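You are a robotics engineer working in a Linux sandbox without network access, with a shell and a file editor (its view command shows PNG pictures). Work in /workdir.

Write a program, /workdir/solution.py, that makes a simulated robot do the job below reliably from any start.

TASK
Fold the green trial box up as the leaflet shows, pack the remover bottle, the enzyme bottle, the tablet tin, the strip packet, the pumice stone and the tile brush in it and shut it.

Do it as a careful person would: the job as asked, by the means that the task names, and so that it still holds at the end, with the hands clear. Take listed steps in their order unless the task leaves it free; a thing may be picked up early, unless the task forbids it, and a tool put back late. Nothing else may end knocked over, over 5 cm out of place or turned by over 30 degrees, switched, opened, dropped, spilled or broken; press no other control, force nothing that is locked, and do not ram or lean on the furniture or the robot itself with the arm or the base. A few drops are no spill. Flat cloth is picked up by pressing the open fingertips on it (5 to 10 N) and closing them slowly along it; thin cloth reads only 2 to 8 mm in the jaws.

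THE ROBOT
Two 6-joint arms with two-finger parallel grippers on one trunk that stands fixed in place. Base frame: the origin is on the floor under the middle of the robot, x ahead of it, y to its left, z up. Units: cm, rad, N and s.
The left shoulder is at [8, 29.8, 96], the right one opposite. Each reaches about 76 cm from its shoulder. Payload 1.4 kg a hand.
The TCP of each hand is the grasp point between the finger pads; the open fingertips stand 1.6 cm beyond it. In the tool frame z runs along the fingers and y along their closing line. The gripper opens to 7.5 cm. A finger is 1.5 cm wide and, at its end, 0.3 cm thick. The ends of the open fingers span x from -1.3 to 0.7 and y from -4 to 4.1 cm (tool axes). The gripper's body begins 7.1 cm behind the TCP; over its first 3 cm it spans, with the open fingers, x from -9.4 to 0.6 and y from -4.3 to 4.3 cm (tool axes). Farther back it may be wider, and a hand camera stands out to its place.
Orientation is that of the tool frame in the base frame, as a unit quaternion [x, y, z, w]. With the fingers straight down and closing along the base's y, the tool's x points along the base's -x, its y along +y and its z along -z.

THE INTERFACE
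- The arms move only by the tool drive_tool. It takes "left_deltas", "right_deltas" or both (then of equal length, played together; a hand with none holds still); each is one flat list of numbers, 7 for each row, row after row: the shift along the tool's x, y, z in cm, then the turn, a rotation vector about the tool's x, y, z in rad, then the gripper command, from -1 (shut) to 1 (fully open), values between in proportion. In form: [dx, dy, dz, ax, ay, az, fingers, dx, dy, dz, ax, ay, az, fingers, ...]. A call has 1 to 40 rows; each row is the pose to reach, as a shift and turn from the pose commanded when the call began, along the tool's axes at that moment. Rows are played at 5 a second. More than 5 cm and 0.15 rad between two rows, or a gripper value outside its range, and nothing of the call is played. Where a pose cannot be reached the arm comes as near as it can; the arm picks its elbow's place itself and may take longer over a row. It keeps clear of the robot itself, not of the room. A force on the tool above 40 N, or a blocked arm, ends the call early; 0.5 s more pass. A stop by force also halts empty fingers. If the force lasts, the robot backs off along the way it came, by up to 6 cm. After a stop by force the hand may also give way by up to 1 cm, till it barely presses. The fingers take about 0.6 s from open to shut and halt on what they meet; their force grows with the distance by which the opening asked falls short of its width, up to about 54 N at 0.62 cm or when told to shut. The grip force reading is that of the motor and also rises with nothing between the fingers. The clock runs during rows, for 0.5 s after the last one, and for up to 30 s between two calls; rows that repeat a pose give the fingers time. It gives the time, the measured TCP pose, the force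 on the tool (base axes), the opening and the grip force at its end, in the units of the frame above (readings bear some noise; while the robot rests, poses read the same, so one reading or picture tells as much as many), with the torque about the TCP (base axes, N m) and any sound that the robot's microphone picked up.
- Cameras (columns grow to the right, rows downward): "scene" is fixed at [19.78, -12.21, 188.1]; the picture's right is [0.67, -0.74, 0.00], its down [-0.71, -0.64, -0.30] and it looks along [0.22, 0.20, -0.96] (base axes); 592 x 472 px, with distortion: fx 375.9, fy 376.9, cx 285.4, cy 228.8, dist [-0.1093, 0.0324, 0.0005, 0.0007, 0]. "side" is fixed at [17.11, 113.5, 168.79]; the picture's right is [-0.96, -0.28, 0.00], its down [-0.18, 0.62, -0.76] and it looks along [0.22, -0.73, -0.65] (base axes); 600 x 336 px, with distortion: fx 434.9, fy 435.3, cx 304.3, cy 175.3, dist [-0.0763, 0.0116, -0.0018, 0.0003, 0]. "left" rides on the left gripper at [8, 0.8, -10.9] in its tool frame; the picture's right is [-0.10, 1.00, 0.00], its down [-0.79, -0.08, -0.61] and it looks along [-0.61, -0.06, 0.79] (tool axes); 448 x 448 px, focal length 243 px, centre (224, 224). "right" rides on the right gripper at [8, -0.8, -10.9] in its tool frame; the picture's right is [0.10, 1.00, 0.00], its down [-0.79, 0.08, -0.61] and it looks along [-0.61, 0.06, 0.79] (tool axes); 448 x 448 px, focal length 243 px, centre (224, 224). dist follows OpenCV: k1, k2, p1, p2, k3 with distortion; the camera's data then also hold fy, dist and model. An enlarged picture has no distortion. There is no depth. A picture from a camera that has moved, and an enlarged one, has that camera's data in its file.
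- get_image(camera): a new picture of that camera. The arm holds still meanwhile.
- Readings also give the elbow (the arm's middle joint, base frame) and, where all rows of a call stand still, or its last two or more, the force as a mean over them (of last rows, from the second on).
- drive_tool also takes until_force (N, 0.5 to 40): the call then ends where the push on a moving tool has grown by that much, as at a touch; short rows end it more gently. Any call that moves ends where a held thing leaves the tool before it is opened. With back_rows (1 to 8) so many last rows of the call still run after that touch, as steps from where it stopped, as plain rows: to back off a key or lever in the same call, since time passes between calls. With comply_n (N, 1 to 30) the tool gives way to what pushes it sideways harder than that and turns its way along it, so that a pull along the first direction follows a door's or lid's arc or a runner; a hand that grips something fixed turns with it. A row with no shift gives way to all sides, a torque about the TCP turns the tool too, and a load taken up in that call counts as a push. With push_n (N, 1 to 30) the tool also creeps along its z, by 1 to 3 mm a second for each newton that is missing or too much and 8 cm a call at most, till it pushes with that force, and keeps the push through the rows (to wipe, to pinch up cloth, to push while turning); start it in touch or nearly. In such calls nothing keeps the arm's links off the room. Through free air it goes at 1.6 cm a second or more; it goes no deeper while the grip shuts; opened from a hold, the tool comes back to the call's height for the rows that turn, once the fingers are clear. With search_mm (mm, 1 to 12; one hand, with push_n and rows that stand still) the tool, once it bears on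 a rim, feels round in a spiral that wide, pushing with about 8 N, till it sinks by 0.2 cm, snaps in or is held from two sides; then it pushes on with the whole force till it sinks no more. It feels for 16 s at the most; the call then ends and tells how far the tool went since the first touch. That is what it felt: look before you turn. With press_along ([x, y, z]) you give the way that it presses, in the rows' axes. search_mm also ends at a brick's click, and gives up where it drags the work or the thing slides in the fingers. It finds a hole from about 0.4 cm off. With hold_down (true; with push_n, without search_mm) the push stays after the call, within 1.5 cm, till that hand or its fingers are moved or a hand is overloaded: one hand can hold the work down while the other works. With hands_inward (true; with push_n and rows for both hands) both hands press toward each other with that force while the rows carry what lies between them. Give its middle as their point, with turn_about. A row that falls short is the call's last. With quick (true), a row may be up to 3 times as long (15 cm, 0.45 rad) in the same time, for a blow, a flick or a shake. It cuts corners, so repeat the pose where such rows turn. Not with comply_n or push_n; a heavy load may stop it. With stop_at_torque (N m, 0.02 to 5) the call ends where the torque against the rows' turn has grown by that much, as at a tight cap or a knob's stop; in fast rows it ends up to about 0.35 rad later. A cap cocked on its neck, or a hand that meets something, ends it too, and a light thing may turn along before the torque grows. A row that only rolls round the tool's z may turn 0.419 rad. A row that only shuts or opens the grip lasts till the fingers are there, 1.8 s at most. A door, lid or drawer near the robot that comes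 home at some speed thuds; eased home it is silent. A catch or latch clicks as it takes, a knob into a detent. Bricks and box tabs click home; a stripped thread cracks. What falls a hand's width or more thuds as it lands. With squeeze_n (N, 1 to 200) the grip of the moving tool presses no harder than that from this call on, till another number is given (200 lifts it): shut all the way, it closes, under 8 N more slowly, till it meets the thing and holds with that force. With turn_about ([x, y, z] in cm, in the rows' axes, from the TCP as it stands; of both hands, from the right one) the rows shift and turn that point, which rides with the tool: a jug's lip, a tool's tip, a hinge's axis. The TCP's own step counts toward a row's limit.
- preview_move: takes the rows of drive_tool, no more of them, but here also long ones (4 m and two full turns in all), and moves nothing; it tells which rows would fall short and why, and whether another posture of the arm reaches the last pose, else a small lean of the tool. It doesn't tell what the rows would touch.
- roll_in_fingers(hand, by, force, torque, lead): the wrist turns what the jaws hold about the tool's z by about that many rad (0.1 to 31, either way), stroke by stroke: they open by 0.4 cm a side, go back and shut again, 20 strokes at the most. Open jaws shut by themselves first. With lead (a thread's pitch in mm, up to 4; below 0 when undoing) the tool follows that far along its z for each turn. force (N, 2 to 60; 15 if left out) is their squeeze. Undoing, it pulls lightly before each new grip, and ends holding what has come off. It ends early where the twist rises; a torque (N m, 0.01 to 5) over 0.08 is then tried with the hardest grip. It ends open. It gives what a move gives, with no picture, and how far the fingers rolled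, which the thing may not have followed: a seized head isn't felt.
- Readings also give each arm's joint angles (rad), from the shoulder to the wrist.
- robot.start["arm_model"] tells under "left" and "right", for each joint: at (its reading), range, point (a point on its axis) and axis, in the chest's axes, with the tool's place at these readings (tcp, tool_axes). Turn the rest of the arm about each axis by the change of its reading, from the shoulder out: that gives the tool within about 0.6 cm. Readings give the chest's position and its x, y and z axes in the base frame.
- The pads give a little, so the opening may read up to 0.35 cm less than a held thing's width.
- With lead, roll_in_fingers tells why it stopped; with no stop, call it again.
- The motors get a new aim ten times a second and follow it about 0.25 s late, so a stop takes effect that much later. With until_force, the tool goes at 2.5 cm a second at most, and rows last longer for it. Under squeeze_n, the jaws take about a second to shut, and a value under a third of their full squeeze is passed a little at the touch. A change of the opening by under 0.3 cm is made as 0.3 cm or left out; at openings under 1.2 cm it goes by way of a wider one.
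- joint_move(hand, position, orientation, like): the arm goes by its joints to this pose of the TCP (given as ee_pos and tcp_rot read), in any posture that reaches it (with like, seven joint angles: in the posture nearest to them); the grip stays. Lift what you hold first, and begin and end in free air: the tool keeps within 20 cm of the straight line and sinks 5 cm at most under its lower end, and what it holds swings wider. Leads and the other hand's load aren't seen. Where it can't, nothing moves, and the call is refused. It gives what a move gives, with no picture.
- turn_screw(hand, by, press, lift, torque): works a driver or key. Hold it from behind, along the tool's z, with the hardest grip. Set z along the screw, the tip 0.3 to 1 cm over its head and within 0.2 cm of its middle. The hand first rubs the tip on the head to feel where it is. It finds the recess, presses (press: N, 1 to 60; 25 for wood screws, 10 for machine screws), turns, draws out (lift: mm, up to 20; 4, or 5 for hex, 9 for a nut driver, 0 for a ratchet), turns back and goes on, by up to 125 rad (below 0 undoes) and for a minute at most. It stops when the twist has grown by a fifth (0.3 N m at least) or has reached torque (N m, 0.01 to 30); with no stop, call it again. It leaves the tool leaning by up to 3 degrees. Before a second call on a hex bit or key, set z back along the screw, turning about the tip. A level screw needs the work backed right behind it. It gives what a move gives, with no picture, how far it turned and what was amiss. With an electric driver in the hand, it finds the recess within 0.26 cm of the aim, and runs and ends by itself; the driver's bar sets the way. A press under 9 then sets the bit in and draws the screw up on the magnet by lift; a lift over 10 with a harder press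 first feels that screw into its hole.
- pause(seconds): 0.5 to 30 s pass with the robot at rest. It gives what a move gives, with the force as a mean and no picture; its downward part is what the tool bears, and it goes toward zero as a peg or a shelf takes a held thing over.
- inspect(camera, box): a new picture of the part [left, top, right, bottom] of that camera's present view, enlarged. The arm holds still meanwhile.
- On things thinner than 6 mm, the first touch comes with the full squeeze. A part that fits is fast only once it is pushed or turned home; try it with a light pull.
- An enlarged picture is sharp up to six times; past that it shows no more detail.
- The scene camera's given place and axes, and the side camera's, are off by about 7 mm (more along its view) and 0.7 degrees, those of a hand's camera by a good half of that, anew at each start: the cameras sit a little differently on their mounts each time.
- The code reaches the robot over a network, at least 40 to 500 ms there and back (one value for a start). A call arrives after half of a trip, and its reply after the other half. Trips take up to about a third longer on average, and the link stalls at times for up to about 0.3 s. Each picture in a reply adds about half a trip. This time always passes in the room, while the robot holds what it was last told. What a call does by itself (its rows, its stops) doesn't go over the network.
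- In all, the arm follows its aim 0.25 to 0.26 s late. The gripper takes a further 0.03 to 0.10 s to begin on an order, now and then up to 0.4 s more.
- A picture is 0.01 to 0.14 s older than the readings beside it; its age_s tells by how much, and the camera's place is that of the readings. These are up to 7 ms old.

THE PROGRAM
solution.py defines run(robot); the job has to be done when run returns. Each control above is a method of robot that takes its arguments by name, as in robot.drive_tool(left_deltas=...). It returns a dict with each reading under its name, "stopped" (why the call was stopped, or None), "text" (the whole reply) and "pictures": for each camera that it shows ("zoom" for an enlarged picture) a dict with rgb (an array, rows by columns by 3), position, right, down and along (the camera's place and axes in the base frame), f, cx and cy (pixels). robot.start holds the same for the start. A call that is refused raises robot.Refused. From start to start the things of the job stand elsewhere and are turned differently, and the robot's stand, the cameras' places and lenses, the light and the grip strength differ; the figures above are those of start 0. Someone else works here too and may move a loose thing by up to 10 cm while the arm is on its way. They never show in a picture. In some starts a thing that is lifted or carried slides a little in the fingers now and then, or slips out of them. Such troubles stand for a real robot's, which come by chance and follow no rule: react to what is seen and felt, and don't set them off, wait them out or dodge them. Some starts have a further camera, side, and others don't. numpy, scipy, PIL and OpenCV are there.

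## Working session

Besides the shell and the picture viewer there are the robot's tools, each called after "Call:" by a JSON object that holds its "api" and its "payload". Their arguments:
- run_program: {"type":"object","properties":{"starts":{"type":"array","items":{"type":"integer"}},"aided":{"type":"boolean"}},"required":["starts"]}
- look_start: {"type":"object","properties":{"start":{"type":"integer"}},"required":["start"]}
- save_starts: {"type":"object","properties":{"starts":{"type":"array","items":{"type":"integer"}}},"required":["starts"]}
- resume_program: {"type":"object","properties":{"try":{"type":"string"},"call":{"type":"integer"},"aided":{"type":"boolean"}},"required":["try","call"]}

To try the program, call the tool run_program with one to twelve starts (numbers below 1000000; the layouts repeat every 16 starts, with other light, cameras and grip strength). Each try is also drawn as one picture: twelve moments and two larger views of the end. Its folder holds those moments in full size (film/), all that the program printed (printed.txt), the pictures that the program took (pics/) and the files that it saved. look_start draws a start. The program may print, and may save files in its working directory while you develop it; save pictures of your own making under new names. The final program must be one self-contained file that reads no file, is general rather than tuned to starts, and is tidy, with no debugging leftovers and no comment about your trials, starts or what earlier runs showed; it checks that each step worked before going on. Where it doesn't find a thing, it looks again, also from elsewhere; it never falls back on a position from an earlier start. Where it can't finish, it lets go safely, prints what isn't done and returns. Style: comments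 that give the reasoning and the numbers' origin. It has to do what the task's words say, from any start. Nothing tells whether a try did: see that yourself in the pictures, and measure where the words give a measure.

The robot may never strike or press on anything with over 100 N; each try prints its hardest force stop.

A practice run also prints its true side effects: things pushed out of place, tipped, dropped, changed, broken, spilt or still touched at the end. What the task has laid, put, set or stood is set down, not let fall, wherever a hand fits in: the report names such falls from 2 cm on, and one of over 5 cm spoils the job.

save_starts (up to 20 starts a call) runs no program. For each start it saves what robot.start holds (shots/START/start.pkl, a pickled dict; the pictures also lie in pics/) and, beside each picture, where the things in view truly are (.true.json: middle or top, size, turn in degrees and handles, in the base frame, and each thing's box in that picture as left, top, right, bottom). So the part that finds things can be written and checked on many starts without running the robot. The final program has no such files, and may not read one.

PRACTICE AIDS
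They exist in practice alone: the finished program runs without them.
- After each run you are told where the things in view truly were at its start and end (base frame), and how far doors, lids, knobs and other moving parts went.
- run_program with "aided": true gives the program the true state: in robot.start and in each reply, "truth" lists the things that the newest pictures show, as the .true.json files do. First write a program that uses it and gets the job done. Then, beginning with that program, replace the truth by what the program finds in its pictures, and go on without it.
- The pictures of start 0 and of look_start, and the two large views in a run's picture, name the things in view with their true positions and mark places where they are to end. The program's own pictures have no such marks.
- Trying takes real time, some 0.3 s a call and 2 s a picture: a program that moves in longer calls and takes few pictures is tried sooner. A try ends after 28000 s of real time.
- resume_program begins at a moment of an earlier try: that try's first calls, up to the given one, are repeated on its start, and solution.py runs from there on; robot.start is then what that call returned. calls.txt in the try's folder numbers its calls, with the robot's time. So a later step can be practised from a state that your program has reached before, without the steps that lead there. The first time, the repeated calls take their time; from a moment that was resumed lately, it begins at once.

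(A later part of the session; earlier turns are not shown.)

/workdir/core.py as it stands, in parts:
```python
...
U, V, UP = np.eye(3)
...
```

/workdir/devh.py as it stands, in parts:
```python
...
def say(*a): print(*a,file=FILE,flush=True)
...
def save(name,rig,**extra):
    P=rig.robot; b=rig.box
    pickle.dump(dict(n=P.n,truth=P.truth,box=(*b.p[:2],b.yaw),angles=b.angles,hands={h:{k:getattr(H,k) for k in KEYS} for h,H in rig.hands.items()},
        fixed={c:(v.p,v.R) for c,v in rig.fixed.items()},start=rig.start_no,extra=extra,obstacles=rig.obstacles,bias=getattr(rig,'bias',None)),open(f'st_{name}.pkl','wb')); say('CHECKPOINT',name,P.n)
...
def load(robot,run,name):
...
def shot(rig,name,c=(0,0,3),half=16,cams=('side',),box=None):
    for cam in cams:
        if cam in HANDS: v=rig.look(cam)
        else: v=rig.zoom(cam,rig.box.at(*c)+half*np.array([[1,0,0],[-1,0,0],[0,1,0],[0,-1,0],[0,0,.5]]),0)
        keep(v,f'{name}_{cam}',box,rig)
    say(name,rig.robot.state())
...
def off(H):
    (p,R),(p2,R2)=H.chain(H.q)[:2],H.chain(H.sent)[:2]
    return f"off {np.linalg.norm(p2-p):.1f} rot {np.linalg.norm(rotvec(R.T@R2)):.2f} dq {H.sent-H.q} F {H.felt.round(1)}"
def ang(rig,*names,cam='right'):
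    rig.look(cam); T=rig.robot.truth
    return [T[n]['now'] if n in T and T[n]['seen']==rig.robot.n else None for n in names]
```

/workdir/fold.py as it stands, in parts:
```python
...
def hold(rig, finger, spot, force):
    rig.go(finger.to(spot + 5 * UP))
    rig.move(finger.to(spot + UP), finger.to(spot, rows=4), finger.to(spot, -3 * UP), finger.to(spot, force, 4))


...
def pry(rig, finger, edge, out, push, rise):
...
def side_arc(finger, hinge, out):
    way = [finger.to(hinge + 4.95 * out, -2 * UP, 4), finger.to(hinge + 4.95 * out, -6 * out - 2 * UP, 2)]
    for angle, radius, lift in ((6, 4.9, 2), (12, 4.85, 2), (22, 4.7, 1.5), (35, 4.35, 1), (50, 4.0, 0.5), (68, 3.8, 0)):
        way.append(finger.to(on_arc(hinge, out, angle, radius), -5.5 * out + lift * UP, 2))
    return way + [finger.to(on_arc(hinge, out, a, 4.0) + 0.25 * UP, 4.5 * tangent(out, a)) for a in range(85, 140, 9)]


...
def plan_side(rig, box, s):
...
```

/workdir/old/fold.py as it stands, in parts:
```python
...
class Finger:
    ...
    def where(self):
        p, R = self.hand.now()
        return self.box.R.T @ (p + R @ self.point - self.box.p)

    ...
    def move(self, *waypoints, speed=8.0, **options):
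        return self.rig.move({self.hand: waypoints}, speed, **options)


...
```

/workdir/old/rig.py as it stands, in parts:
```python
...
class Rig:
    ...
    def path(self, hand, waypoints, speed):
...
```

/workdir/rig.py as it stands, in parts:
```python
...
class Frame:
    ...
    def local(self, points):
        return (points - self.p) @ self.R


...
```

```bash
cd /workdir && cat rig.py
```

```text
from vis import *

NO_FORCE = np.zeros(6)
PARK = np.array([-0.8, 0.1, 1.6, 1.3, 1.57, 0.0])


Body = namedtuple("Body", "centres aimed radii slack")
Choice = namedtuple("Choice", "result score margin swept")
NO_CHOICE = Choice(None, -99, -99, None)
ARM_GAP = 1.2


def mutual_gap(a, b):
    return (np.minimum(cdist(a.centres, b.centres), cdist(a.aimed, b.aimed)) - a.radii[:, None] - b.radii).min()


class Hand(Arm):
    def __init__(self, name, start):
        super().__init__(start["arm_model"][name], np.array(start["chest position"]))
        self.name = name
        self.side = 1 if name == "left" else -1
        self.lag_middle = np.array([0, -2, -3, 1, 0, 0]) / 1000
        self.lag_half = np.array([5.5, 27, 16, 11, 13, 13]) / 1000
        self.backlash = np.array([3, 1, 0.5, 1, 2, 1.5]) / 1000
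        self.way = np.zeros(6)
        self.q = np.array(start[name + "_joint angles"])[JOINTS]
        self.goal, self.sent = self.q.copy(), self.q.copy()
        self.opening = self.width = start[name + "_width"]
        self.force, self.felt = NO_FORCE, np.zeros(3)
        self.set_error(np.zeros(18))
        view = View(start["pictures"][name])
        R = Rotation.from_quat(start[name + "_tcp_rot"]).as_matrix()
        self.mount = R.T @ (view.p - start[name + "_ee_pos"]), R.T @ view.R
        self.shots = []

    def set_error(self, x):
        self.error = np.array(x)
        self.base_turn, self.camera_turn = rotmat(x[6:9]), rotmat(x[15:18])
        self.base_shift = self.points[0] - self.base_turn @ self.points[0] + x[9:12]

    def true_chain(self, q):
        p, R, points, axes = self.chain(q + self.error[:6])
        B = self.base_turn
        return B @ p + self.base_shift, B @ R, points @ B.T + self.base_shift, axes @ B.T

    def pose(self, q):
        return self.true_chain(q)[:2]

    def ik(self, p, R):
        q = self.inverse(self.base_turn.T @ (p - self.base_shift), self.base_turn.T @ R)
        return None if q is None else q - self.error[:6]

    def links_now(self):
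        return self.q - self.way * self.backlash

    def now(self):
        return self.pose(self.links_now())

    def camera(self, q):
        p, R = self.pose(q)
        return p + R @ (self.mount[0] + self.error[12:15]), R @ self.mount[1] @ self.camera_turn

    def push(self, q, load):
        """How far the joints' aims must lie beyond q for the tool to exert this force (N) and moment about the TCP (N cm)."""
        if not load.any():
            return 0.0
        p, _, points, axes = self.true_chain(q)
        return (cross(axes, p - points) @ load[:3] + axes @ load[3:]) / 100 / STIFFNESS

    def hardness(self, q):
        """Upright stiffness at the TCP (N/cm): the higher, the more the joints' friction upsets a light touch."""
        p, _, points, axes = self.true_chain(q)
        J = cross(axes, p - points).T
        return np.linalg.inv(J / (100 * STIFFNESS) @ J.T)[2, 2]

    def body(self, q, width, force=NO_FORCE):
        """The arm's spheres where they truly are, and where the controller takes its aim to be."""
        aim = q + self.push(q, force)
        (centres, radii), (aimed, _) = spheres(self.true_chain(q), width), spheres(self.chain(aim), width)
        stops = min(np.minimum(a - self.limits[:, 0], self.limits[:, 1] - a).min() for a in (q, aim)) - 0.03
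        return Body(centres, aimed, radii, min(20 * stops, plate_gap(aimed, radii) - 0.9, plate_gap(centres, radii) + 0.3))

    def body_now(self):
        return self.body(self.goal, self.opening, self.force)


class Frame:
    """Axes that lie on the table."""

    def __init__(self, x=0.0, y=0.0, yaw=0.0):
        self.place(x, y, yaw)

    def place(self, x, y, yaw):
        self.p, self.yaw, self.R = np.array([x, y, TABLE]), yaw, turn(UP, yaw)

    def at(self, *place):
        return self.p + self.R @ np.array(place, float)

    def local(self, points):
        return (points - self.p) @ self.R


def panel_cloud(outline, spacing=0.9):
    polygon = np.array(outline, np.float32)
    lo, hi = polygon.min(0), polygon.max(0)
    grid = [(u, v) for u in np.linspace(lo[0], hi[0], int((hi[0] - lo[0]) / spacing) + 2)
            for v in np.linspace(lo[1], hi[1], int((hi[1] - lo[1]) / spacing) + 2)]
    return np.array([(u, v, 0) for u, v in grid if cv2.pointPolygonTest(polygon, (float(u), float(v)), True) > -0.2])


PANEL_CLOUDS = {name: panel_cloud(panel[3]) for name, panel in PANELS.items()}


class Box(Frame):
    def __init__(self, x, y, yaw, angles={}):
        super().__init__(x, y, yaw)
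        self.angles = dict(angles)

    def seen_from(self, view):
        return view.R.T @ self.R, view.R.T @ (self.p - view.p)

    def cloud(self, names=PANELS):
        poses = panel_poses(self.angles)
        return np.vstack([PANEL_CLOUDS[n] @ poses[n][0].T + poses[n][1] for n in names]) @ self.R.T + self.p


class To:
    """A waypoint: where a point of the tool is to be, the tool's orientation, its opening and the force it exerts."""

    def __init__(self, hand, place, R, point, width, force, rows):
        self.hand, self.place, self.R, self.point = hand, place, R, point
        self.width, self.force, self.rows = width, np.r_[force, cross(R @ point, force)], rows

    def joints(self):
        return self.hand.ik(self.place - self.R @ self.point, self.R)


def tip_corners(width):
    return np.array([(x, s * (width / 2 + t), TIP) for x in (-0.85, 0.65) for t in (0, 0.3) for s in (1, -1)])


def lowest(R, width):
    """The fingertip's corner that is nearest the table, in the tool frame."""
    C = tip_corners(width)
    return C[np.argmin(C @ R[2])]


class Finger:
    """A point of a hand, steered in a frame on the table."""

    def __init__(self, hand, frame, R, width=0.0, point=None):
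        self.hand, self.frame, self.R, self.width = hand, frame, R, width
        self.point = lowest(R, width) if point is None else np.array(point, float)
        self.level = 0.0

    def to(self, place, force=(0, 0, 0), rows=1, R=None, width=None, point=None):
        F = self.frame
        return To(self.hand, F.at(*place) + self.level * UP, F.R @ (self.R if R is None else R),
                  self.point if point is None else np.array(point, float), self.width if width is None else width,
                  F.R @ np.array(force, float), rows)

    def where(self, point=None):
        p, R = self.hand.now()
        return self.frame.local(p + R @ (self.point if point is None else point)) - self.level * UP


class Cloud:
    def __init__(self, *parts):
        self.tree = cKDTree(np.vstack([*parts, [0, 0, -1000]]))

    def gap(self, centres, radii):
        return (self.tree.query(centres, distance_upper_bound=12)[0] - radii).min()


class Rig:
    def __init__(self, robot):
        self.robot = robot
        self.hands = {h: Hand(h, robot.start) for h in HANDS}
        self.left, self.right = self.hands["left"], self.hands["right"]
        self.left.other, self.right.other = self.right, self.left
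        self.fixed = {c: View(p) for c, p in robot.start["pictures"].items() if c not in HANDS}
        self.box, self.obstacles = None, {}

    def read(self, reply):
        self.reply = reply
        for h, hand in self.hands.items():
            hand.q = np.array(reply[h + "_joint angles"])[JOINTS]
            hand.width = reply[h + "_width"]
            hand.felt = np.array(reply.get(h + "_mean force", reply[h + "_wrist_force"]))

    def pause(self, seconds):
        self.read(self.robot.pause(seconds=seconds))

    def play(self, paths, rest=2, dither=0, period=1, **options):
        """paths: hand -> rows of (joint angles, opening, force)."""
        count = max(map(len, paths.values())) + rest
        rows = {}
        for hand, path in paths.items():
            last, way = hand.links_now(), hand.way
            rows[hand] = [(hand.sent, hand.opening, hand.goal, hand.way, hand.force)]
            for k, (q, width, force) in enumerate(path + [path[-1]] * (count - len(path))):
                way = np.clip(way + (q - last) / 0.002, -1, 1)
                shake = dither * (-1) ** (k // period) * (k < count - 1) * np.array([1, 1, -1, 1, 1, 1])
                sent = q + hand.lag_middle + (shake if dither else way) * hand.lag_half + way * hand.backlash + hand.push(q, force)
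                rows[hand].append((np.clip(sent, hand.limits[:, 0] + 0.005, hand.limits[:, 1] - 0.005), width, q, way, force))
                last = q
        fine = {hand: [] for hand in rows}
        for k in range(count):
            parts = 1
            for hand, r in rows.items():
                (p0, R0), (p1, R1) = hand.chain(r[k][0])[:2], hand.chain(r[k + 1][0])[:2]
                parts = max(parts, int(max(np.linalg.norm(p1 - p0) / 4.6, np.linalg.norm(rotvec(R0.T @ R1)) / 0.14)) + 1)
            for hand, r in rows.items():
                fine[hand] += [tuple(a + (b - a) * i / parts for a, b in zip(r[k], r[k + 1])) for i in range(1, parts + 1)]
        for first in range(0, len(fine[hand]), 40):
            deltas = {}
            for hand, r in fine.items():
                p0, R0 = hand.chain(hand.sent)[:2]
                flat = []
                for row in r[first:first + 40]:
                    p, R = hand.chain(row[0])[:2]
                    flat += [*(R0.T @ (p - p0)), *rotvec(R0.T @ R), np.clip(row[1] / 3.75 - 1, -1, 1)]
                deltas[hand.name + "_deltas"] = [float(x) for x in flat]
            reply = self.robot.drive_tool(**deltas, **options)
            self.read(reply)
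            short = [f"{k}: {v}" for k, v in reply.items() if "out of reach" in k]
            for hand, r in fine.items():
                hand.sent, hand.opening, hand.goal, hand.way, hand.force = r[first:first + 40][-1]
            if reply["stopped"] or short:
                log("STOP", reply["stopped"], short, [(round(mutual_gap(h.body_now(), h.other.body_now()), 1), round(h.body_now().slack, 1)) for h in fine])
                if reply["stopped"]:
                    for hand in fine:
                        hand.sent, hand.goal, hand.force = hand.q.copy(), hand.q.copy(), NO_FORCE
                raise Trouble(reply["stopped"] or "a pose was out of reach")

    def line(self, hand, waypoints, speed):
        (p, R), width, force, point, rows = hand.pose(hand.goal), hand.opening, hand.force, waypoints[0].point, []
        place = p + R @ point
        for w in waypoints:
            spin = rotvec(R.T @ w.R)
            n = max(w.rows, int(np.ceil(max(np.linalg.norm(w.place - place), 12 * np.linalg.norm(spin)) / (speed / 5) - 1e-6)))
            for t in np.arange(1, n + 1) / n:
                r = R @ rotmat(t * spin)
                q = hand.ik(place + t * (w.place - place) - r @ (point + t * (w.point - point)), r)
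                if q is None or (q < hand.limits[:, 0] - 0.05).any() or (q > hand.limits[:, 1] + 0.05).any():
                    raise Trouble(f"the {hand.name} arm can't reach {np.round(w.place, 1)}")
                rows.append((q, width + t * (w.width - width), force + t * (w.force - force)))
            place, R, width, force, point = w.place, w.R, w.width, w.force, w.point
        return rows

    def move(self, *waypoints, speed=8.0, **options):
        """Straight lines through the waypoints of one or both hands; speed in cm/s."""
        ways = {}
        for w in waypoints:
            ways.setdefault(w.hand, []).append(w)
        self.play({hand: self.line(hand, w, speed) for hand, w in ways.items()}, **options)

    def swing(self, hand, stops, width):
        """Move in joint space through free air."""
        path, last = [], hand.goal
        for q in stops:
            n = int(np.max(np.abs(q - last) / [.07, .07, .08, .11, .11, .12])) + 1
            steps = np.arange(1, n + 1) / n
            if q is stops[-1]:
                steps = 1 - (1 - np.arange(1, n + 4) / (n + 3)) ** 1.5
            path += [(last + t * (q - last), width, NO_FORCE) for t in steps]
            last = q
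        self.play({hand: path}, rest=3)

    def surroundings(self):
        return Cloud(*self.obstacles.values(), *([self.box.cloud()] if self.box else []))

    def travel(self, hand, q, width=None):
        """Swing to q by the first of several routes that keeps clear of everything."""
        width = hand.opening if width is None else width
        wide = max(width, hand.opening)
        cloud, other = self.surroundings(), hand.other.body_now()

        def gaps(q):
            centres, _, radii, slack = body = hand.body(q, wide)
            return np.array([cloud.gap(centres, radii), (centres[:, 2] - radii).min() - TABLE, mutual_gap(body, other) - 1, slack + 1.5])

        ends = [(end, np.minimum(gaps(end) - 0.3, 2.0)) for end in (hand.goal, q)]

        def shortfall(stops, enough):
            worst = 0.0
            for a, b in zip([hand.goal] + stops, stops):
                for t in np.linspace(0, 1, int(np.abs(b - a).max() / 0.05) + 2)[1:]:
                    at = a + t * (b - a)
                    need = np.minimum(*(least + 5 * np.abs(at - end).max() for end, least in ends))
                    worst = max(worst, (np.minimum(need, 2.0) - gaps(at)).max())
                    if worst > enough:
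                        return worst
            return worst

        def lifted(q, height, back):
            p, R = hand.pose(q)
            above = hand.ik(p + height * UP - back * R[:, 2], R)
            return [] if above is None else [np.clip(above, hand.limits[:, 0] + 0.06, hand.limits[:, 1] - 0.06)]

        def routes():
            yield []
            rng = np.random.default_rng(0)
            high = (hand.goal + q) / 2 * [1, 0, 0, 0, 0.5, 1] + [0, 0.05, 1.5, 1.0, 0.785, 0]
            for middle in [[], [high]] + [[high + rng.normal(0, [.4, .2, .3, .4, .3, .3])] for _ in range(25)]:
                for height, back in ((3, 3), (8, 0), (2, 8), (15, 0)):
                    yield lifted(hand.goal, height, back) + middle + lifted(q, height, back)

        best = 1e9, None
        for via in routes():
            best = min(best, (shortfall(via + [q], best[0]), via + [q]), key=lambda b: b[0])
            if best[0] <= 0:
                break
        log("   travel", hand.name, q, "vias", len(best[1]) - 1, "short", round(best[0], 1))
        if best[0] > 2.0:
            raise Trouble(f"the {hand.name} arm has no free way")
        self.swing(hand, best[1], width)

    def go(self, waypoint):
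        q = waypoint.joints()
        if q is None or waypoint.hand.body(q, waypoint.width).slack < -1:
            raise Trouble(f"the {waypoint.hand.name} arm can't reach {np.round(waypoint.place, 1)}")
        self.travel(waypoint.hand, q, waypoint.width)

    def park(self, hand):
        self.travel(hand, PARK)

    def look(self, camera, box=None):
        reply = self.robot.get_image(camera=camera) if box is None else self.robot.inspect(camera=camera, box=[int(b) for b in box])
        view = View(next(iter(reply["pictures"].values())))
        if camera in HANDS:
            view.q = self.hands[camera].links_now()
            view.p, view.R = self.hands[camera].camera(view.q)
        else:
            view.p, view.R = self.fixed[camera].p, self.fixed[camera].R
        view.camera = camera
        return view

    def zoom(self, camera, points, margin=6):
        whole = self.fixed[camera]
        px = whole.project(points)
        size = np.array(whole.rgb.shape[1::-1])
        return self.look(camera, [*np.clip(px.min(0) - margin, 0, size - 20), *np.clip(px.max(0) + margin, 20, size)])


class Site:
    """What a step's hands have to keep clear of: the walls may be touched by the fingers only."""

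    def __init__(self, obstacles, walls=(), other=None):
        self.obstacles, self.walls, self.other = Cloud(*obstacles), Cloud(*walls), other

    def rate(self, cost, result, waypoints):
        """The least room (cm) that these waypoints leave to stops, plate, table and obstacles, and what that is worth."""
        least, bodies = 9.0, []
        for w in waypoints:
            q = w.joints()
            if q is None:
                return NO_CHOICE
            centres, _, radii, slack = body = w.hand.body(q, w.width, w.force)
            least = min(least, slack, (centres[8:, 2] - radii[8:]).min() - TABLE - 0.3)
            if least > -1.5:
                least = min(least, self.obstacles.gap(centres, radii) - 0.5, self.walls.gap(centres[8:], radii[8:]),
                            mutual_gap(body, self.other) - ARM_GAP if self.other else 9)
            if least <= -1.5:
                return NO_CHOICE
            bodies.append(body)
        swept = Body(*(np.concatenate(part) for part in list(zip(*bodies))[:3]), least)
        return Choice(result, worth(least) - cost, least, swept)

    def rank(self, options):
        """options: (cost, result, waypoints)."""
        return sorted((c for c in (self.rate(*o) for o in options) if c.result is not None), key=lambda c: -c.score)

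    def choose(self, options):
        best = NO_CHOICE
        for option in sorted(options, key=lambda o: o[0]):
            if -option[0] <= best.score:
                break
            best = max(best, self.rate(*option), key=lambda c: c.score)
        return best


def worth(margin):
    return -2 * max(1.5 - margin, 0) - 8 * max(-margin, 0)


def pair(firsts, seconds, cost=lambda a, b: 0):
    """The best two choices, one of each ranked list, that keep clear of each other."""
    best = NO_CHOICE
    for a in firsts:
        for b in seconds:
            if a.score + b.score <= best.score:
                break
            score = a.score + b.score - cost(a.result, b.result)
            if score > best.score:
                gap = mutual_gap(a.swept, b.swept) - ARM_GAP
                if gap > -1 and score + worth(gap) > best.score:
                    best = Choice((a.result, b.result), score + worth(gap), min(a.margin, b.margin, gap), None)
    return best
```

```bash
cd /workdir && cat fold.py solution.py devh.py dry.py show.sh
```

```text
from calib import *

SIDES = {1: "far", -1: "near"}


def leaning(azimuth, tilt, spin):
    """Tool orientation with the hand leaning tilt degrees toward azimuth; spin 0 puts the camera on that side too."""
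    return turn(UP, rad(azimuth)) @ turn(V, rad(tilt)) @ turn(UP, rad(spin)) @ frame(-UP, -V)


def ramp(out, lean, slant, flip):
    """Tool orientation with one pad facing the box as a ramp; slant leans the hand along the edge, camera first."""
    tilt = turn(np.cross(UP, out), rad(lean))
    return frame(tilt @ turn(out, -flip * rad(slant)) @ -UP, tilt @ out * flip)


def on_arc(hinge, out, angle, radius):
    return hinge + radius * (np.cos(rad(angle)) * out + np.sin(rad(angle)) * UP)


def tangent(out, angle):
    return np.cos(rad(angle)) * UP - np.sin(rad(angle)) * out


def raised(box, *stages):
    """Points of the panels that stand off the table, now and at these further stages of folding."""
    points = np.vstack([Box(*box.p[:2], box.yaw, {**box.angles, **stage}).cloud() for stage in ({}, *stages)])
    return points[points[:, 2] > TABLE + 0.7]


def holders(rig, hand, box, spots, force, walls):
    """Ranked ways for this hand to press the box down at one of the spots."""
    def options():
        for azimuth, tilt, spin in product(range(0, 360, 45), (10, 22, 34, 46), (-100, -50, 0, 50, 100)):
            finger = Finger(hand, box, leaning(azimuth, tilt, spin))
            for u, v in spots:
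                press = finger.to((u, v, 0.3), force)
                q = press.joints()
                give = 1 if q is None else np.abs(hand.push(q, press.force)[3:]).max()
                if give < 0.18:
                    yield (tilt / 40) ** 2 + abs(spin) / 300 + 5 * give, (finger, np.array([u, v, 0.0]), force), [press]
    return Site([*rig.obstacles.values(), walls]).rank(options())


def hold(rig, finger, spot, force):
    rig.go(finger.to(spot + 5 * UP))
    rig.move(finger.to(spot + UP), finger.to(spot, rows=4), finger.to(spot, -3 * UP), finger.to(spot, force, 4))


def let_go(rig, finger, height=5):
    u, v, z = finger.where()
    rig.move(finger.to((u, v, z), rows=3), finger.to((u, v, z + height)))


def touch_down(rig, finger, place):
    rig.go(finger.to(place + 4 * UP))
    rig.move(finger.to(place + UP), finger.to(place - 0.2 * UP, rows=4), finger.to(place - 0.2 * UP, -3 * UP, 2))
    finger.level += finger.where()[2]


def pry(rig, finger, edge, out, push, rise):
    touch_down(rig, finger, edge + 0.8 * out)
    log("  down", finger.where() - edge, "level", round(finger.level, 2))
    low = edge + 0.4 * rise * UP
    rig.move(finger.to(edge, -0.3 * push * out - 2 * UP, 3), finger.to(edge, -push * out - 2 * UP, 3), finger.to(edge, -push * out, 3),
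             finger.to(edge + rise * UP, -push * out, 12), finger.to(low, -0.6 * push * out, 4), finger.to(low, rows=3), finger.to(low + 1.2 * out))
    rig.move(finger.to(edge + 0.8 * out, -2 * UP, 5))


def side_arc(finger, hinge, out):
    way = [finger.to(hinge + 4.95 * out, -2 * UP, 4), finger.to(hinge + 4.95 * out, -6 * out - 2 * UP, 2)]
    for angle, radius, lift in ((6, 4.9, 2), (12, 4.85, 2), (22, 4.7, 1.5), (35, 4.35, 1), (50, 4.0, 0.5), (68, 3.8, 0)):
        way.append(finger.to(on_arc(hinge, out, angle, radius), -5.5 * out + lift * UP, 2))
    return way + [finger.to(on_arc(hinge, out, a, 4.0) + 0.25 * UP, 4.5 * tangent(out, a)) for a in range(85, 140, 9)]


def side_workers(rig, hand, box, s):
    out = s * U

    def options():
        for v, slant, flip, lean in product((7, 3.5, 0, -3.5, -7), (0, 15, 30, 42), (1, -1), (18, 12)):
            finger, hinge = Finger(hand, box, ramp(out, lean, slant, flip), 7.5), 10.15 * out + v * V
            q = finger.to(hinge + 5.15 * out).joints()
            if q is not None:
                yield hand.hardness(q) / 3 + (18 - lean) / 6, (finger, hinge), \
                    [finger.to(hinge + 6.2 * out), finger.to(hinge + 5.15 * out, -12 * out), *side_arc(finger, hinge, out)[7::3]]
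    return Site(rig.obstacles.values(), [raised(box)]).rank(options())


def plan_side(rig, box, s):
    name, best = SIDES[s], NO_CHOICE
    walls = raised(box, {name: 60}, {name: 100}, {name: 135})
    for hand in rig.hands.values():
        workers = side_workers(rig, hand, box, s)
        if workers:
            spots = [(-s * u, -hand.side * v) for u in (2, 6) for v in (6, 2, -2)]
            best = max(best, pair(workers, holders(rig, hand.other, box, spots, 7 * s * U - 24 * UP, walls),
                                  lambda worker, holder: abs(worker[1][1] - holder[1][1]) / 6), key=lambda c: c.score)
            log('PLAN', hand.name, len(workers), round(best.score, 1), round(best.margin, 1), best.result and [(r[1], r[0].R[:, 2]) for r in best.result])
    return best


def fold_side(rig, s):
    (finger, hinge), holder = plan_side(rig, rig.box, s).result
    out = s * U
    hold(rig, *holder)
    pry(rig, finger, hinge + 5.15 * out, out, 12, 2.8)
    rig.move(*side_arc(finger, hinge, out))
    log("  over", finger.where() - hinge)
    rig.pause(8)
    rig.move(*[finger.to(on_arc(hinge, out, a, 4.2) + 0.25 * UP) for a in range(125, 60, -14)], finger.to(hinge + 3 * out + 8 * UP))
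    rig.box.angles[SIDES[s]] = 80
    let_go(rig, holder[0])


def plan_carry(rig, s, target):
    box = rig.box

    def options():
        for hand, v, slant, flip in product(rig.hands.values(), (-4, 0, 4), (0, 20), (1, -1)):
            R, grip = ramp(s * U, 0, slant, flip), np.array([10.15 * s, v, 3.4])
            here, there = Finger(hand, box, R, 4.0, (0, 0, 0)), Finger(hand, target, R, 4.0, (0, 0, 0))
            yield abs(v) / 10 + slant / 50, (here, there, grip), [here.to(grip + 0.5 * s * U), here.to(grip + 5 * UP), there.to(grip), there.to(grip + 5 * UP)]
    return Site(rig.obstacles.values()).choose(options())


def carry_box(rig, s, target):
    choice = plan_carry(rig, s, target)
    here, there, grip = choice.result
    log("carry", here.hand.name, grip, round(choice.margin, 1))
    lean = 0.6 * s * U
    rig.go(here.to(grip + lean + 5 * UP))
    rig.move(here.to(grip + lean), here.to(grip, width=0, rows=5))
    log("  gripped", here.hand.width)
    rig.move(there.to(grip + 0.2 * UP, width=0), there.to(grip, width=0), speed=5)
    rig.box.place(*target.p[:2], target.yaw)
    rig.move(there.to(grip + lean, rows=4), there.to(grip + lean + 5 * UP))
import sys; sys.path.insert(0,'/workdir')
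from devh import *
from fold import *
@guard
def run(robot):
    rig=load(robot,'026_start10','moved')
    fold_side(rig,-1); sync(rig); shot(rig,'near',cams=('side','scene'))
    save('sides',rig)
"""development harness: logging, truth, checkpoints"""
import numpy as np, pickle, sys, cv2, time, traceback
import core
np.set_printoptions(precision=2,suppress=True,linewidth=220)
FILE=open('log.txt','w')
def say(*a): print(*a,file=FILE,flush=True)
core.LOG[0]=say
from calib import *
SH={'left side':'near','right side':'far','left back ear':'near back ear','right back ear':'far back ear','left front ear':'near front ear','right front ear':'far front ear',
    'front wall':'front','wall top':'top','inner wall':'inner','back wall':'back','lid':'lid','lid flap':'flap','left lid wing':'near wing','right lid wing':'far wing'}
def short(n): return n.replace('near ','n').replace('far ','f').replace('back ear','BE').replace('front ear','FE')
class Proxy:
    def __init__(s,robot,n=0,truth=None):
        s.r=robot; s.n=n; s.start=robot.start; s.Refused=robot.Refused; s.truth=truth or {}; s.note(robot.start)
    def note(s,r):
        for t in r.get('truth',[]) or []:
            n=t['name'].replace('green trial box ',''); s.truth[SH.get(n,n)]=dict(t,seen=s.n)
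    def __getattr__(s,name):
        def f(**k):
            s.n+=1; r=getattr(s.r,name)(**k); s.note(r)
            x=[f'{a}:{b}' for a,b in r.items() if not any(w in a for w in('left_','right_','chest','joints allow','pictures','text','truth','taken','times','stop','out of reach')) and a!='t' and b is not None]
            if x: say('   #',s.n,x)
            return r
        return f
    def state(s):
        b=s.truth.get('green trial box')
        if not b: return ''
        return f"[{s.n}] "+' '.join(f"{short(n)}={t['now']:.0f}"+('' if t['seen']>=s.n-2 else '?') for n,t in sorted(s.truth.items()) if 'now' in t and abs(t['now'])>=2)+f" box {b['centre']} {b['yaw']} t{b['tilt']}"
KEYS='error q sent way goal opening force width lag_middle lag_half'.split()
def save(name,rig,**extra):
    P=rig.robot; b=rig.box
    pickle.dump(dict(n=P.n,truth=P.truth,box=(*b.p[:2],b.yaw),angles=b.angles,hands={h:{k:getattr(H,k) for k in KEYS} for h,H in rig.hands.items()},
        fixed={c:(v.p,v.R) for c,v in rig.fixed.items()},start=rig.start_no,extra=extra,obstacles=rig.obstacles,bias=getattr(rig,'bias',None)),open(f'st_{name}.pkl','wb')); say('CHECKPOINT',name,P.n)
def leaflet(x,y,yaw=0.017):
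    a,b=np.meshgrid(np.arange(-22.5,23,1.),np.arange(0,31.5,1.))
    return np.stack([b.ravel()*np.sin(rad(32)),a.ravel(),b.ravel()*np.cos(rad(32))],1)@turn(UP,yaw).T+[x,y,TABLE]
def item_cloud(t):
    s=np.array(t['size']); g=np.stack(np.meshgrid(*[np.linspace(-a/2,a/2,int(a)+2) for a in s]),-1).reshape(-1,3)
    return g@turn(UP,rad(t['yaw'])).T+t['centre']
ITEMN=['remover bottle','enzyme bottle','tablet tin','strip packet','pumice stone','tile brush']
def load(robot,run,name):
    st=pickle.load(open(f'/workdir/runs/{run}/st_{name}.pkl','rb'))
    class S: start=pickle.load(open(f'/workdir/shots/{st["start"]}/start.pkl','rb'))
    rig=Rig(S); rig.start_no=st['start']; rig.robot=Proxy(robot,st['n'],st['truth']) if robot else None; rig.box=Box(*st['box'],st['angles']); rig.extra=st['extra']
    for h,H in rig.hands.items():
        d=st['hands'][h]
        if 'grip' in d: d['opening']=(d.pop('grip')+1)*3.75
        d['force']=np.r_[d['force'],np.zeros(6-len(d['force']))]; H.__dict__.update(d); H.set_error(d['error'])
    for c,(p,R) in st['fixed'].items(): rig.fixed[c].p,rig.fixed[c].R=p,R
    rig.obstacles=st.get('obstacles') or {'leaflet':leaflet(54.5,3.6),**{n:item_cloud(st['truth'][n]) for n in ITEMN}}
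    t=st['truth']['green trial box']
    rig.bias=st.get('bias')
    if rig.bias is None: rig.bias=np.array(st['box'])-[*t['centre'][:2],rad(t['yaw'])]
    return rig
def sync(rig,cams=('scene',),pose=True):
    """take the box's state from the truth (aided runs only)"""
    for c in cams: rig.look(c)
    T=rig.robot.truth; t=T['green trial box']
    if pose: rig.box.place(*(np.array([*t['centre'][:2],rad(t['yaw'])])+rig.bias))
    rig.box.angles={n:T[n]['now'] for n in PANELS if n in T and 'now' in T[n]}
def keep(view,name,box=None,rig=None):
    im=view.rgb[:,:,::-1].copy(); im=np.clip(im*(110/np.median(im)),0,255).astype(np.uint8)
    pickle.dump((view,box,rig.robot.truth if rig else None,{h:(H.q,H.width) for h,H in rig.hands.items()} if rig else None),open(name+'.pkl','wb'))
    if box is not None:
        for x in outline(view,*box.seen_from(view),panel_poses(box.angles))[2]: cv2.circle(im,tuple(np.round(x).astype(int)),1,(0,0,255),-1)
    cv2.imwrite(name+'.png',im)
def shot(rig,name,c=(0,0,3),half=16,cams=('side',),box=None):
    for cam in cams:
        if cam in HANDS: v=rig.look(cam)
        else: v=rig.zoom(cam,rig.box.at(*c)+half*np.array([[1,0,0],[-1,0,0],[0,1,0],[0,-1,0],[0,0,.5]]),0)
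        keep(v,f'{name}_{cam}',box,rig)
    say(name,rig.robot.state())
def hush(): core.LOG[0]=lambda *a: say(*a) if a and a[0]=='STOP' else None
def guard(f):
    def run(robot):
        try: f(robot)
        except Exception: say("EXC",[f"{f.name}:{f.lineno}" for f in traceback.extract_tb(sys.exc_info()[2])][1:],repr(sys.exc_info()[1]))
    return run
def explain(rig,ways,walls=(),others=()):
    for w in ways:
        q=w.joints()
        if q is None: print('  no ik'); continue
        H=w.hand; c,a,r,sl=b=H.body(q,w.width,w.force)
        print('  q',q,'plate %.1f %.1f'%(plate_gap(c,r),plate_gap(a,r)),'slack %.1f'%sl,'table %.1f'%((c[8:,2]-r[8:]).min()-TABLE),
          ' '.join('%s %.1f'%(k[:4],Cloud(o).gap(c,r)) for k,o in rig.obstacles.items() if Cloud(o).gap(c,r)<3),'walls %.1f'%Cloud(*walls).gap(c[8:],r[8:]),'other %.1f'%min([mutual_gap(b,o) for o in others]+[99]))
def off(H):
    (p,R),(p2,R2)=H.chain(H.q)[:2],H.chain(H.sent)[:2]
    return f"off {np.linalg.norm(p2-p):.1f} rot {np.linalg.norm(rotvec(R.T@R2)):.2f} dq {H.sent-H.q} F {H.felt.round(1)}"
def ang(rig,*names,cam='right'):
    rig.look(cam); T=rig.robot.truth
    return [T[n]['now'] if n in T and T[n]['seen']==rig.robot.n else None for n in names]
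"""dry run of solution.py against a robot that is always where it is told to be"""
import os,sys,pickle,time; os.makedirs('/tmp/dry',exist_ok=True); os.chdir('/tmp/dry'); sys.path.insert(0,'/workdir')
import devh, rig, solution
S=pickle.load(open(f'/workdir/shots/{sys.argv[1] if len(sys.argv)>1 else 10}/start.pkl','rb'))
class Fake:
    start=S; Refused=Exception
    def reply(s,**k): return {**{a:b for a,b in S.items() if a not in('arm_model','pictures')},'pictures':{}}
    drive_tool=pause=joint_move=reply
    def get_image(s,camera,**k): return {'pictures':{camera:S['pictures'][camera]}}
    inspect=get_image
rig.Rig.read=lambda s,r: setattr(s,'reply',r)
play=rig.Rig.play
def p(s,*a,**k):
    play(s,*a,**k)
    for h in s.hands.values():
        h.q=h.goal+h.way*h.backlash; h.width=h.opening; b=h.body_now(); g=rig.mutual_gap(b,h.other.body_now())
        if b.slack<0 or g<1: devh.say('DRY tight',h.name,round(b.slack,1),round(g,1))
rig.Rig.play=p
devh.sync.__code__=(lambda rig,cams=0,pose=0:None).__code__
t=time.time(); solution.run(Fake()); print(''.join(l for l in open('log.txt') if len(sys.argv)>2 or l.startswith(('EXC','DRY','PLAN')))[:3000],'dry %.0f s'%(time.time()-t))
#!/bin/bash
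# show.sh cols scale : log + montage of the pictures saved by the last run
cd /workdir; R=$(ls -d runs/* | tail -1); echo $R; cut -c1-260 $R/log.txt; rm -f v/a.png
F=$(ls -tr $R/*.png | grep -v film.png); [ -n "$F" ] && python3 mont.py v/a.png ${1:-4} ${2:-0.6} $F; true
```

```bash
cd /workdir && cat vis.py calib.py; ls runs | tail -12; ls runs/035_start10; cat runs/035_start10/log.txt; cat runs/035_start10/calls.txt | tail -16 | cut -c1-250
```

```text
from core import *

CARD = 0.25


def mirrored(points):
    return [(-u, v) for u, v in points[::-1]]


def symmetric(half):
    return half + mirrored(half)


def _panels():
    P = {"base": (None, (0, 0), (1, 0), symmetric([(10.15, -9.15), (10.15, 9.15)])),
         "front": ("base", (0, -9.15), (-1, 0), symmetric([(10.2, -14.4), (10.2, -9.15)])),
         "top": ("front", (0, -14.48), (-1, 0), symmetric([(9.72, -15.17), (9.75, -14.4)])),
         "inner": ("top", (0, -15.17), (-1, 0), symmetric([(7.1, -20.32), (9.42, -20.02), (9.72, -15.17)])),
         "back": ("base", (0, 9.15), (1, 0), symmetric([(10.1, 9.15), (10.1, 14.4)])),
         "lid": ("back", (0, 14.45), (1, 0), symmetric([(9.68, 14.4), (9.68, 31.72)])),
         "flap": ("lid", (0, 31.74), (1, 0), symmetric([(9.08, 31.72), (7.89, 36.12)]))}
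    side = [(10.15, -8.75), (15.3, -8.75), (15.3, 8.75), (10.15, 8.75)]
    ear = [(10.45, 8.75), (15.1, 8.75), (15.1, 12.75), (14.13, 14.65), (10.45, 14.65)]
    wing = [(9.68, 15.1), (10.5, 15.28), (11.38, 15.83), (12.3, 16.83), (13.18, 18.15), (14.06, 20.0),
            (14.06, 29.26), (9.68, 31.06)]
    for name, s in (("far", 1), ("near", -1)):
        flip = (lambda points: points) if s > 0 else mirrored
        P[name] = ("base", (s * 10.15, 0), (0, -s), flip(side))
        P[name + " back ear"] = (name, (0, 8.8), (1, 0), flip(ear))
        P[name + " front ear"] = (name, (0, -8.8), (-1, 0), flip([(u, -v) for u, v in ear[::-1]]))
        P[name + " wing"] = ("lid", (s * 9.69, 0), (0, -s), flip(wing))
    return P


PANELS = _panels()


def panel_poses(angles):
    """Each panel's (R, t) from the flat blank's mid-plane to the box frame; angles in degrees."""
    poses = {}
    for name, (parent, pivot, axis, _) in PANELS.items():
        if parent is None:
            poses[name] = np.eye(3), np.array([0, 0, CARD / 2])
            continue
        R, t = poses[parent]
        a = angles.get(name, 0.0)
        if a:
            r, c = turn((*axis, 0), np.radians(a)), np.array([*pivot, 0.0])
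            R, t = R @ r, t + R @ (c - r @ c)
        poses[name] = R, t
    return poses


def _rim(spacing=0.8):
    names, points, tangents = [], [], []
    for k, (name, (_, _, _, outline)) in enumerate(PANELS.items()):
        V = np.array(outline, float)
        for a, b in zip(V, np.roll(V, -1, 0)):
            n = max(1, int(round(np.linalg.norm(b - a) / spacing)))
            for t in (np.arange(n) + 0.5) / n:
                names.append(k), points.append([*(a + t * (b - a)), 0]), tangents.append([*unit(b - a), 0])
    return np.array(names), np.array(points), np.array(tangents)


RIM_PANEL, RIM_POINT, RIM_TANGENT = _rim()
CORNERS = [np.array([(u, v, z) for u, v in p[3] for z in (-CARD / 2, CARD / 2)]) for p in PANELS.values()]


class View:
    def __init__(self, pic):
        self.rgb = pic["rgb"]
        self.p = np.array(pic["position"], float)
        self.R = Rotation.from_matrix(np.column_stack([pic["right"], pic["down"], pic["along"]])).as_matrix()
        self.f = np.array([pic["f"], pic.get("fy", pic["f"])], float)
        self.c = np.array([pic["cx"], pic["cy"]], float) - 0.5
        self.dist = np.array(pic["dist"], float) if pic.get("dist") is not None else None
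        smooth = cv2.GaussianBlur(self.rgb.astype(np.float32), (0, 0), 0.8)
        r, g, b = smooth[..., 0], smooth[..., 1], smooth[..., 2]
        self.green = (g - r) / (g + r + 8)
        self.light = (r + g + b) / 3

    def lens(self, C):
        z = np.maximum(C[..., 2:], 0.5)
        xy = C[..., :2] / z
        if self.dist is not None:
            k1, k2, p1, p2, _ = self.dist
            x, y = xy[..., 0], xy[..., 1]
            r = np.minimum(x * x + y * y, 2.0)
            f = 1 + k1 * r + k2 * r * r
            xy = np.stack([x * f + 2 * p1 * x * y + p2 * (r + 2 * x * x), y * f + p1 * (r + 2 * y * y) + 2 * p2 * x * y], -1)
        return xy * self.f + self.c

    def project(self, X):
        return self.lens((np.asarray(X, float) - self.p) @ self.R)


def sample(image, px):
    px = px.astype(np.float32)
    return cv2.remap(image, px[..., 0], px[..., 1], cv2.INTER_LINEAR, borderMode=cv2.BORDER_CONSTANT, borderValue=float("nan"))


def silhouette(view, R, t, poses, scale=1.0):
    """Mask of the box whose frame lies at (R, t) in the camera's frame."""
    mask = np.zeros((int(view.rgb.shape[0] * scale), int(view.rgb.shape[1] * scale)), np.uint8)
    for corners, (Rp, tp) in zip(CORNERS, poses.values()):
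        px = (view.lens((corners @ Rp.T + tp) @ R.T + t) + 0.5) * scale - 0.5
        cv2.fillConvexPoly(mask, cv2.convexHull(np.round(np.clip(px, -3e4, 3e4) * 8).astype(np.int32)), 1, shift=3)
    return mask


def rim_points(poses, flat, panel):
    Rs = np.array([p[0] for p in poses.values()])[panel]
    ts = np.array([p[1] for p in poses.values()])[panel]
    return np.einsum("nij,nj->ni", Rs, flat) + ts


def outline(view, R, t, poses):
    """Points on the box's outline in this view: flat coordinates, panel, pixel, outward normal."""
    mask = silhouette(view, R, t, poses)
    flat = np.vstack([RIM_POINT + [0, 0, z] for z in (-CARD / 2, CARD / 2)])
    panel, tangent = np.tile(RIM_PANEL, 2), np.vstack([RIM_TANGENT] * 2)
    C = rim_points(poses, flat, panel) @ R.T + t
    px = view.lens(C)
    d = view.lens(rim_points(poses, flat + 0.1 * tangent, panel) @ R.T + t) - px
    n = np.stack([d[:, 1], -d[:, 0]], 1) / (np.linalg.norm(d, axis=1)[:, None] + 1e-9)
    inward = view.lens(rim_points(poses, flat + 0.1 * cross(UP[None], tangent), panel) @ R.T + t) - px
    n *= np.where((inward * n).sum(1) > 0, -1, 1)[:, None]
    half = len(RIM_POINT)
    ahead = ((px[:half] - px[half:]) * n[:half]).sum(1) > 0
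    keep = np.r_[ahead, ~ahead] & (C[:, 2] > 3)
    H, W = mask.shape
    for gap in (2.0, 2.0 + 0.5 * view.f[0] / np.maximum(C[:, 2:], 3)):
        o = np.round(px + gap * n).astype(int)
        keep &= (o[:, 0] >= 0) & (o[:, 0] < W) & (o[:, 1] >= 0) & (o[:, 1] < H)
        keep &= mask[np.clip(o[:, 1], 0, H - 1), np.clip(o[:, 0], 0, W - 1)] == 0
    return flat[keep], panel[keep], px[keep], n[keep]


def find_edges(view, px, n, span):
    """How far along each normal the card really ends against a lighter, not green ground (nan: not seen)."""
    s = np.arange(-span - 4, span + 4.01, 0.5)
    at = px[:, None] + s[None, :, None] * n[:, None]
    g, light = sample(view.green, at), sample(view.light, at)
    k = np.arange(6, len(s) - 6)
    inside, outside = (g[:, k - 6] + g[:, k - 4]) / 2, (g[:, k + 6] + g[:, k + 4]) / 2
    with np.errstate(invalid="ignore"):
        good = (inside > 0.07) & (outside < 0.04) & (light[:, k + 6] > 0.95 * light[:, k - 6])
        score = np.where(good, np.nan_to_num(g[:, k - 2] - g[:, k + 2]), 0) * np.exp(-0.5 * (s[k] / span) ** 2)
    best = score.argmax(1)
    rows = np.arange(len(px))
    j = k[best]
    level = (inside[rows, best] + outside[rows, best]) / 2
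    window = g[rows[:, None], j[:, None] + np.arange(-4, 5)]
    rise = np.clip((window - level[:, None]) / (inside[rows, best] - outside[rows, best] + 1e-6)[:, None], -0.5, 0.5)
    return np.where(score[rows, best] > 0.03, s[j] + 0.5 * rise.sum(1), np.nan)


def pnp(view, R, t, angles={}, spans=(30, 30, 20, 12, 8, 5, 3, 3), prior=1.0):
    poses = panel_poses(angles)
    R0, t0 = R, t
    for span in spans:
        flat, panel, px, n = outline(view, R, t, poses)
        if len(px) < 10: return None
        off = find_edges(view, px, n, span)
        ok = np.isfinite(off)
        if ok.sum() < 10: return None
        X = rim_points(poses, flat[ok], panel[ok]); n = n[ok]; goal = px[ok] + off[ok, None] * n
        for it in range(3):
            C = X @ R.T + t
            f = lambda x: ((view.lens(C @ rotmat(x[:3]).T + x[3:]) - goal) * n).sum(1)
            r = f(np.zeros(6)); J = np.stack([(f(np.eye(6)[i] * 1e-4) - r) / 1e-4 for i in range(6)], 1)
            w = 1 / (1 + (r / (span / 4)) ** 2)
            H = J.T @ (J * w[:, None])
            x = -np.linalg.solve(H + np.diag([1e3] * 3 + [span / 3.] * 3) * prior, J.T @ (w * r))
            R, t = rotmat(x[:3]) @ R, rotmat(x[:3]) @ t + x[3:]
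    return dict(R=R, t=t, rms=np.sqrt(np.average(r * r, weights=w)), n=ok.sum(), H=H, X=X, goal=goal, nrm=n, inl=(np.abs(r) < 1.2).mean())
from rig import *


def find_blank(view):
    """Best match of the flat blank's shape to the green on the table, in a plan of 0.5 cm cells."""
    x, y = np.meshgrid(np.arange(-30, 120, 0.5), np.arange(-80, 80, 0.5), indexing="ij")
    px = view.project(np.dstack([x, y, np.full(x.shape, TABLE)]))
    green, light = np.nan_to_num(sample(view.green, px)), np.nan_to_num(sample(view.light, px))
    plan = np.where(green > 0.08, 1.0, np.where(green < -0.03, -1.0, 0.0)).astype(np.float32)
    best = None
    for yaw in np.radians(np.arange(-180, 180, 3)):
        shape = np.zeros((161, 161), np.uint8)
        for corners in CORNERS:
            cells = (corners @ turn(UP, yaw).T)[:, 1::-1] * 2 + 80
            cv2.fillConvexPoly(shape, cv2.convexHull(np.round(cells).astype(np.int32)), 1)
        rim = cv2.dilate(shape, np.ones((9, 9), np.uint8))
        score = cv2.matchTemplate(plan, (2.0 * shape - rim).astype(np.float32), cv2.TM_CCORR) / shape.sum()
        i, j = np.unravel_index(score.argmax(), score.shape)
        if best is None or score[i, j] > best[0]:
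            best = score[i, j], x[i + 80, j + 80], y[i + 80, j + 80], yaw
    return best[0], Box(*best[1:])


def fit_box(box, views, free=(), spans=(12, 8, 5, 3, 3), pose=True):
    """Refine the box's place and the free fold angles on its outline in these views."""
    def unpack(x):
        return np.array([x[0], x[1], TABLE]), turn(UP, x[2]), {**box.angles, **dict(zip(free, np.degrees(x[3:])))}

    x = x0 = np.r_[box.p[:2], box.yaw, np.radians([box.angles.get(n, 0.0) for n in free])]
    prior = np.r_[np.array([0.3, 0.3, 30]) * (1 if pose else 1e6), [3.0] * len(free)]
    for span in spans:
        p, R, angles = unpack(x)
        poses, found = panel_poses(angles), []
        for view in views:
            flat, panel, px, n = outline(view, view.R.T @ R, view.R.T @ (p - view.p), poses)
            if len(px):
                off = find_edges(view, px, n, span)
                ok = np.isfinite(off)
                found.append((view, flat[ok], panel[ok], px[ok] + off[ok, None] * n[ok], n[ok]))
        if sum(len(f[1]) for f in found) < 8:
            return None

        def miss(x):
            p, R, angles = unpack(x)
            poses = panel_poses(angles)
            return np.concatenate([((view.project(rim_points(poses, flat, panel) @ R.T + p) - goal) * n).sum(1)
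                                   for view, flat, panel, goal, n in found])

        for _ in range(2):
            r = miss(x)
            J = np.stack([(miss(x + 1e-4 * e) - r) / 1e-4 for e in np.eye(len(x))], 1)
            w = 1 / (1 + (r / max(span / 4, 1)) ** 2)
            H = J.T @ (J * w[:, None]) + np.diag(prior)
            x = x - np.linalg.solve(H, J.T @ (w * r) + prior * (x - x0))
    box.angles = unpack(x)[2]
    box.place(*x[:3])
    return dict(n=len(r), good=int((np.abs(r) < 1.5).sum()), sd=np.sqrt(np.diag(np.linalg.inv(H))))


ERROR_PRIOR = np.r_[[0.04] * 6, 0.008, 0.02, 0.008, 1.5, 0.6, 0.6, [0.4] * 3, [0.006] * 3]


def calibrate(hand):
    def miss(x):
        hand.set_error(x)
        out = [x / ERROR_PRIOR]
        for view, q, X, goal, n in hand.shots:
            p, R = hand.camera(q)
            out.append(((view.lens((X - p) @ R) - goal) * n).sum(1) * 3 / np.sqrt(len(X)))
        return np.concatenate(out)
    fit = least_squares(miss, hand.error, x_scale=ERROR_PRIOR, max_nfev=10)
    hand.set_error(fit.x)
    return np.sqrt((fit.fun[18:] ** 2).sum() / 9 / len(hand.shots))


def add_shot(hand, view, box):
    fit = pnp(view, *box.seen_from(view), box.angles, spans=(30, 30, 20, 12, 8, 5, 3, 3) if len(hand.shots) < 4 else (15, 12, 8, 5, 3, 3))
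    if fit is None or fit["n"] < 35 or fit["inl"] < 0.9:
        log("shot refused", fit and (fit["n"], fit["inl"]))
        return False
    view.rgb = view.green = view.light = None
    hand.shots.append((view, view.q, fit["X"][::2] @ box.R.T + box.p, fit["goal"][::2], fit["nrm"][::2]))
    return True


024_start10
025_start10
026_start10
027_start10
028_start10
029_start10
030_start10
031_start10
032_start10
033_start10
034_start10
035_start10
calls.txt
film
film.png
log.txt
near_scene.pkl
near_scene.png
near_side.pkl
near_side.png
pics
printed.txt
solution.py
st_sides.pkl
PLAN left 40 -13.3 0.1 [(array([-10.15,   3.5 ,   0.  ]), array([ 0.15, -0.67, -0.73])), (array([ 2., -6.,  0.]), array([ 0.12,  0.12, -0.98]))]
PLAN right 38 -11.0 1.3 [(array([-10.15,  -7.  ,  -0.  ]), array([ 0.15,  0.67, -0.73])), (array([2., 6., 0.]), array([ 0.12, -0.12, -0.98]))]
   travel left [ 0.64  0.72  1.52  0.68  1.55 -0.06] vias 0 short 0.0
   travel right [ 0.57  0.07  2.67 -0.14  1.   -1.06] vias 0 short 0.0
  down [-1.44 -0.18  0.  ] level -0.37
  over [-4.33 -0.43  1.61]
near [89] far=80 near=24 box [39.4, -1.1, 74.1] 8.0 t0
CHECKPOINT sides 89
74 195.3 s get_image
75 195.4 s inspect
76 201.9 s drive_tool
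77 209.7 s drive_tool
78 213.1 s drive_tool
79 220.5 s drive_tool
80 223.1 s drive_tool
81 229.8 s drive_tool
82 231.8 s drive_tool
83 237.8 s drive_tool
84 246.3 s pause
85 248.9 s drive_tool
86 251.5 s drive_tool
87 251.5 s get_image
88 251.7 s inspect
89 251.8 s inspect
```

View /workdir/v/a.png

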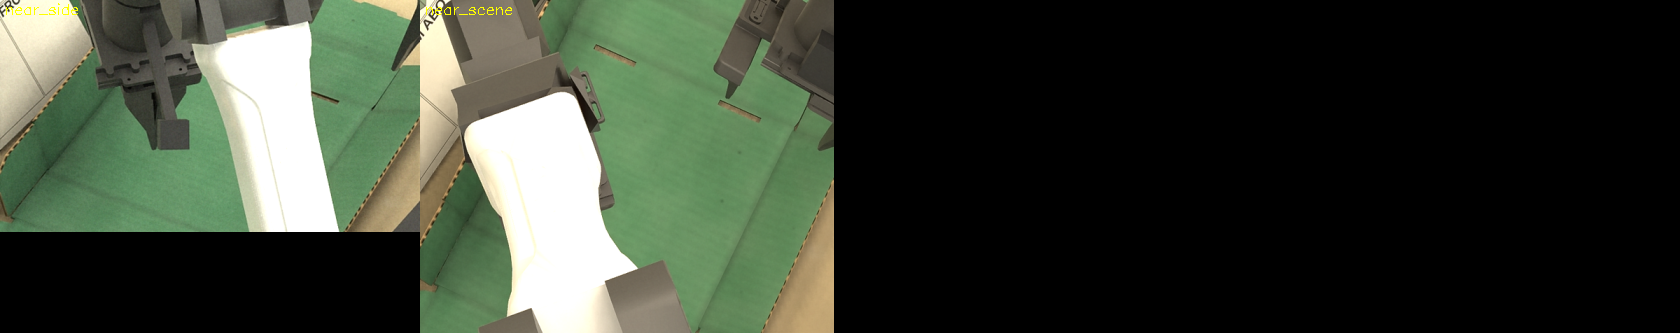

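```bash
cd /workdir && cat > solution.py <<'E'
import sys; sys.path.insert(0,'/workdir')
from devh import *
from fold import *
@guard
def run(robot):
    rig=load(robot,'026_start10','moved'); s=-1; out=s*U
    (finger, hinge), holder = plan_side(rig, rig.box, s).result
    hold(rig, *holder)
    pry(rig, finger, hinge + 5.15 * out, out, 12, 2.8)
    save('pried',rig,R=finger.R,level=finger.level,hinge=hinge,hR=holder[0].R,hspot=holder[1])
    say(ang(rig,'near',cam='scene'))
    H=finger.hand
    for k,w in enumerate(side_arc(finger,hinge,out)):
        try: rig.move(w)
        except Trouble: break
        say(k,'aim',rig.box.local(w.place)-hinge-finger.level*UP,'is',finger.where()-hinge,off(H),'q',H.q,ang(rig,'near',cam='scene'))
        if k in (6,9): shot(rig,f'a{k}',c=hinge,cams=('side','right'))
E
python3 dry.py
```

```text
PLAN left 40 -13.3 0.1 [(array([-10.15,   3.5 ,   0.  ]), array([ 0.15, -0.67, -0.73])), (array([ 2., -6.,  0.]), array([ 0.12,  0.12, -0.98]))]
PLAN right 38 -11.0 1.3 [(array([-10.15,  -7.  ,  -0.  ]), array([ 0.15,  0.67, -0.73])), (array([2., 6., 0.]), array([ 0.12, -0.12, -0.98]))]
 dry 2 s
```

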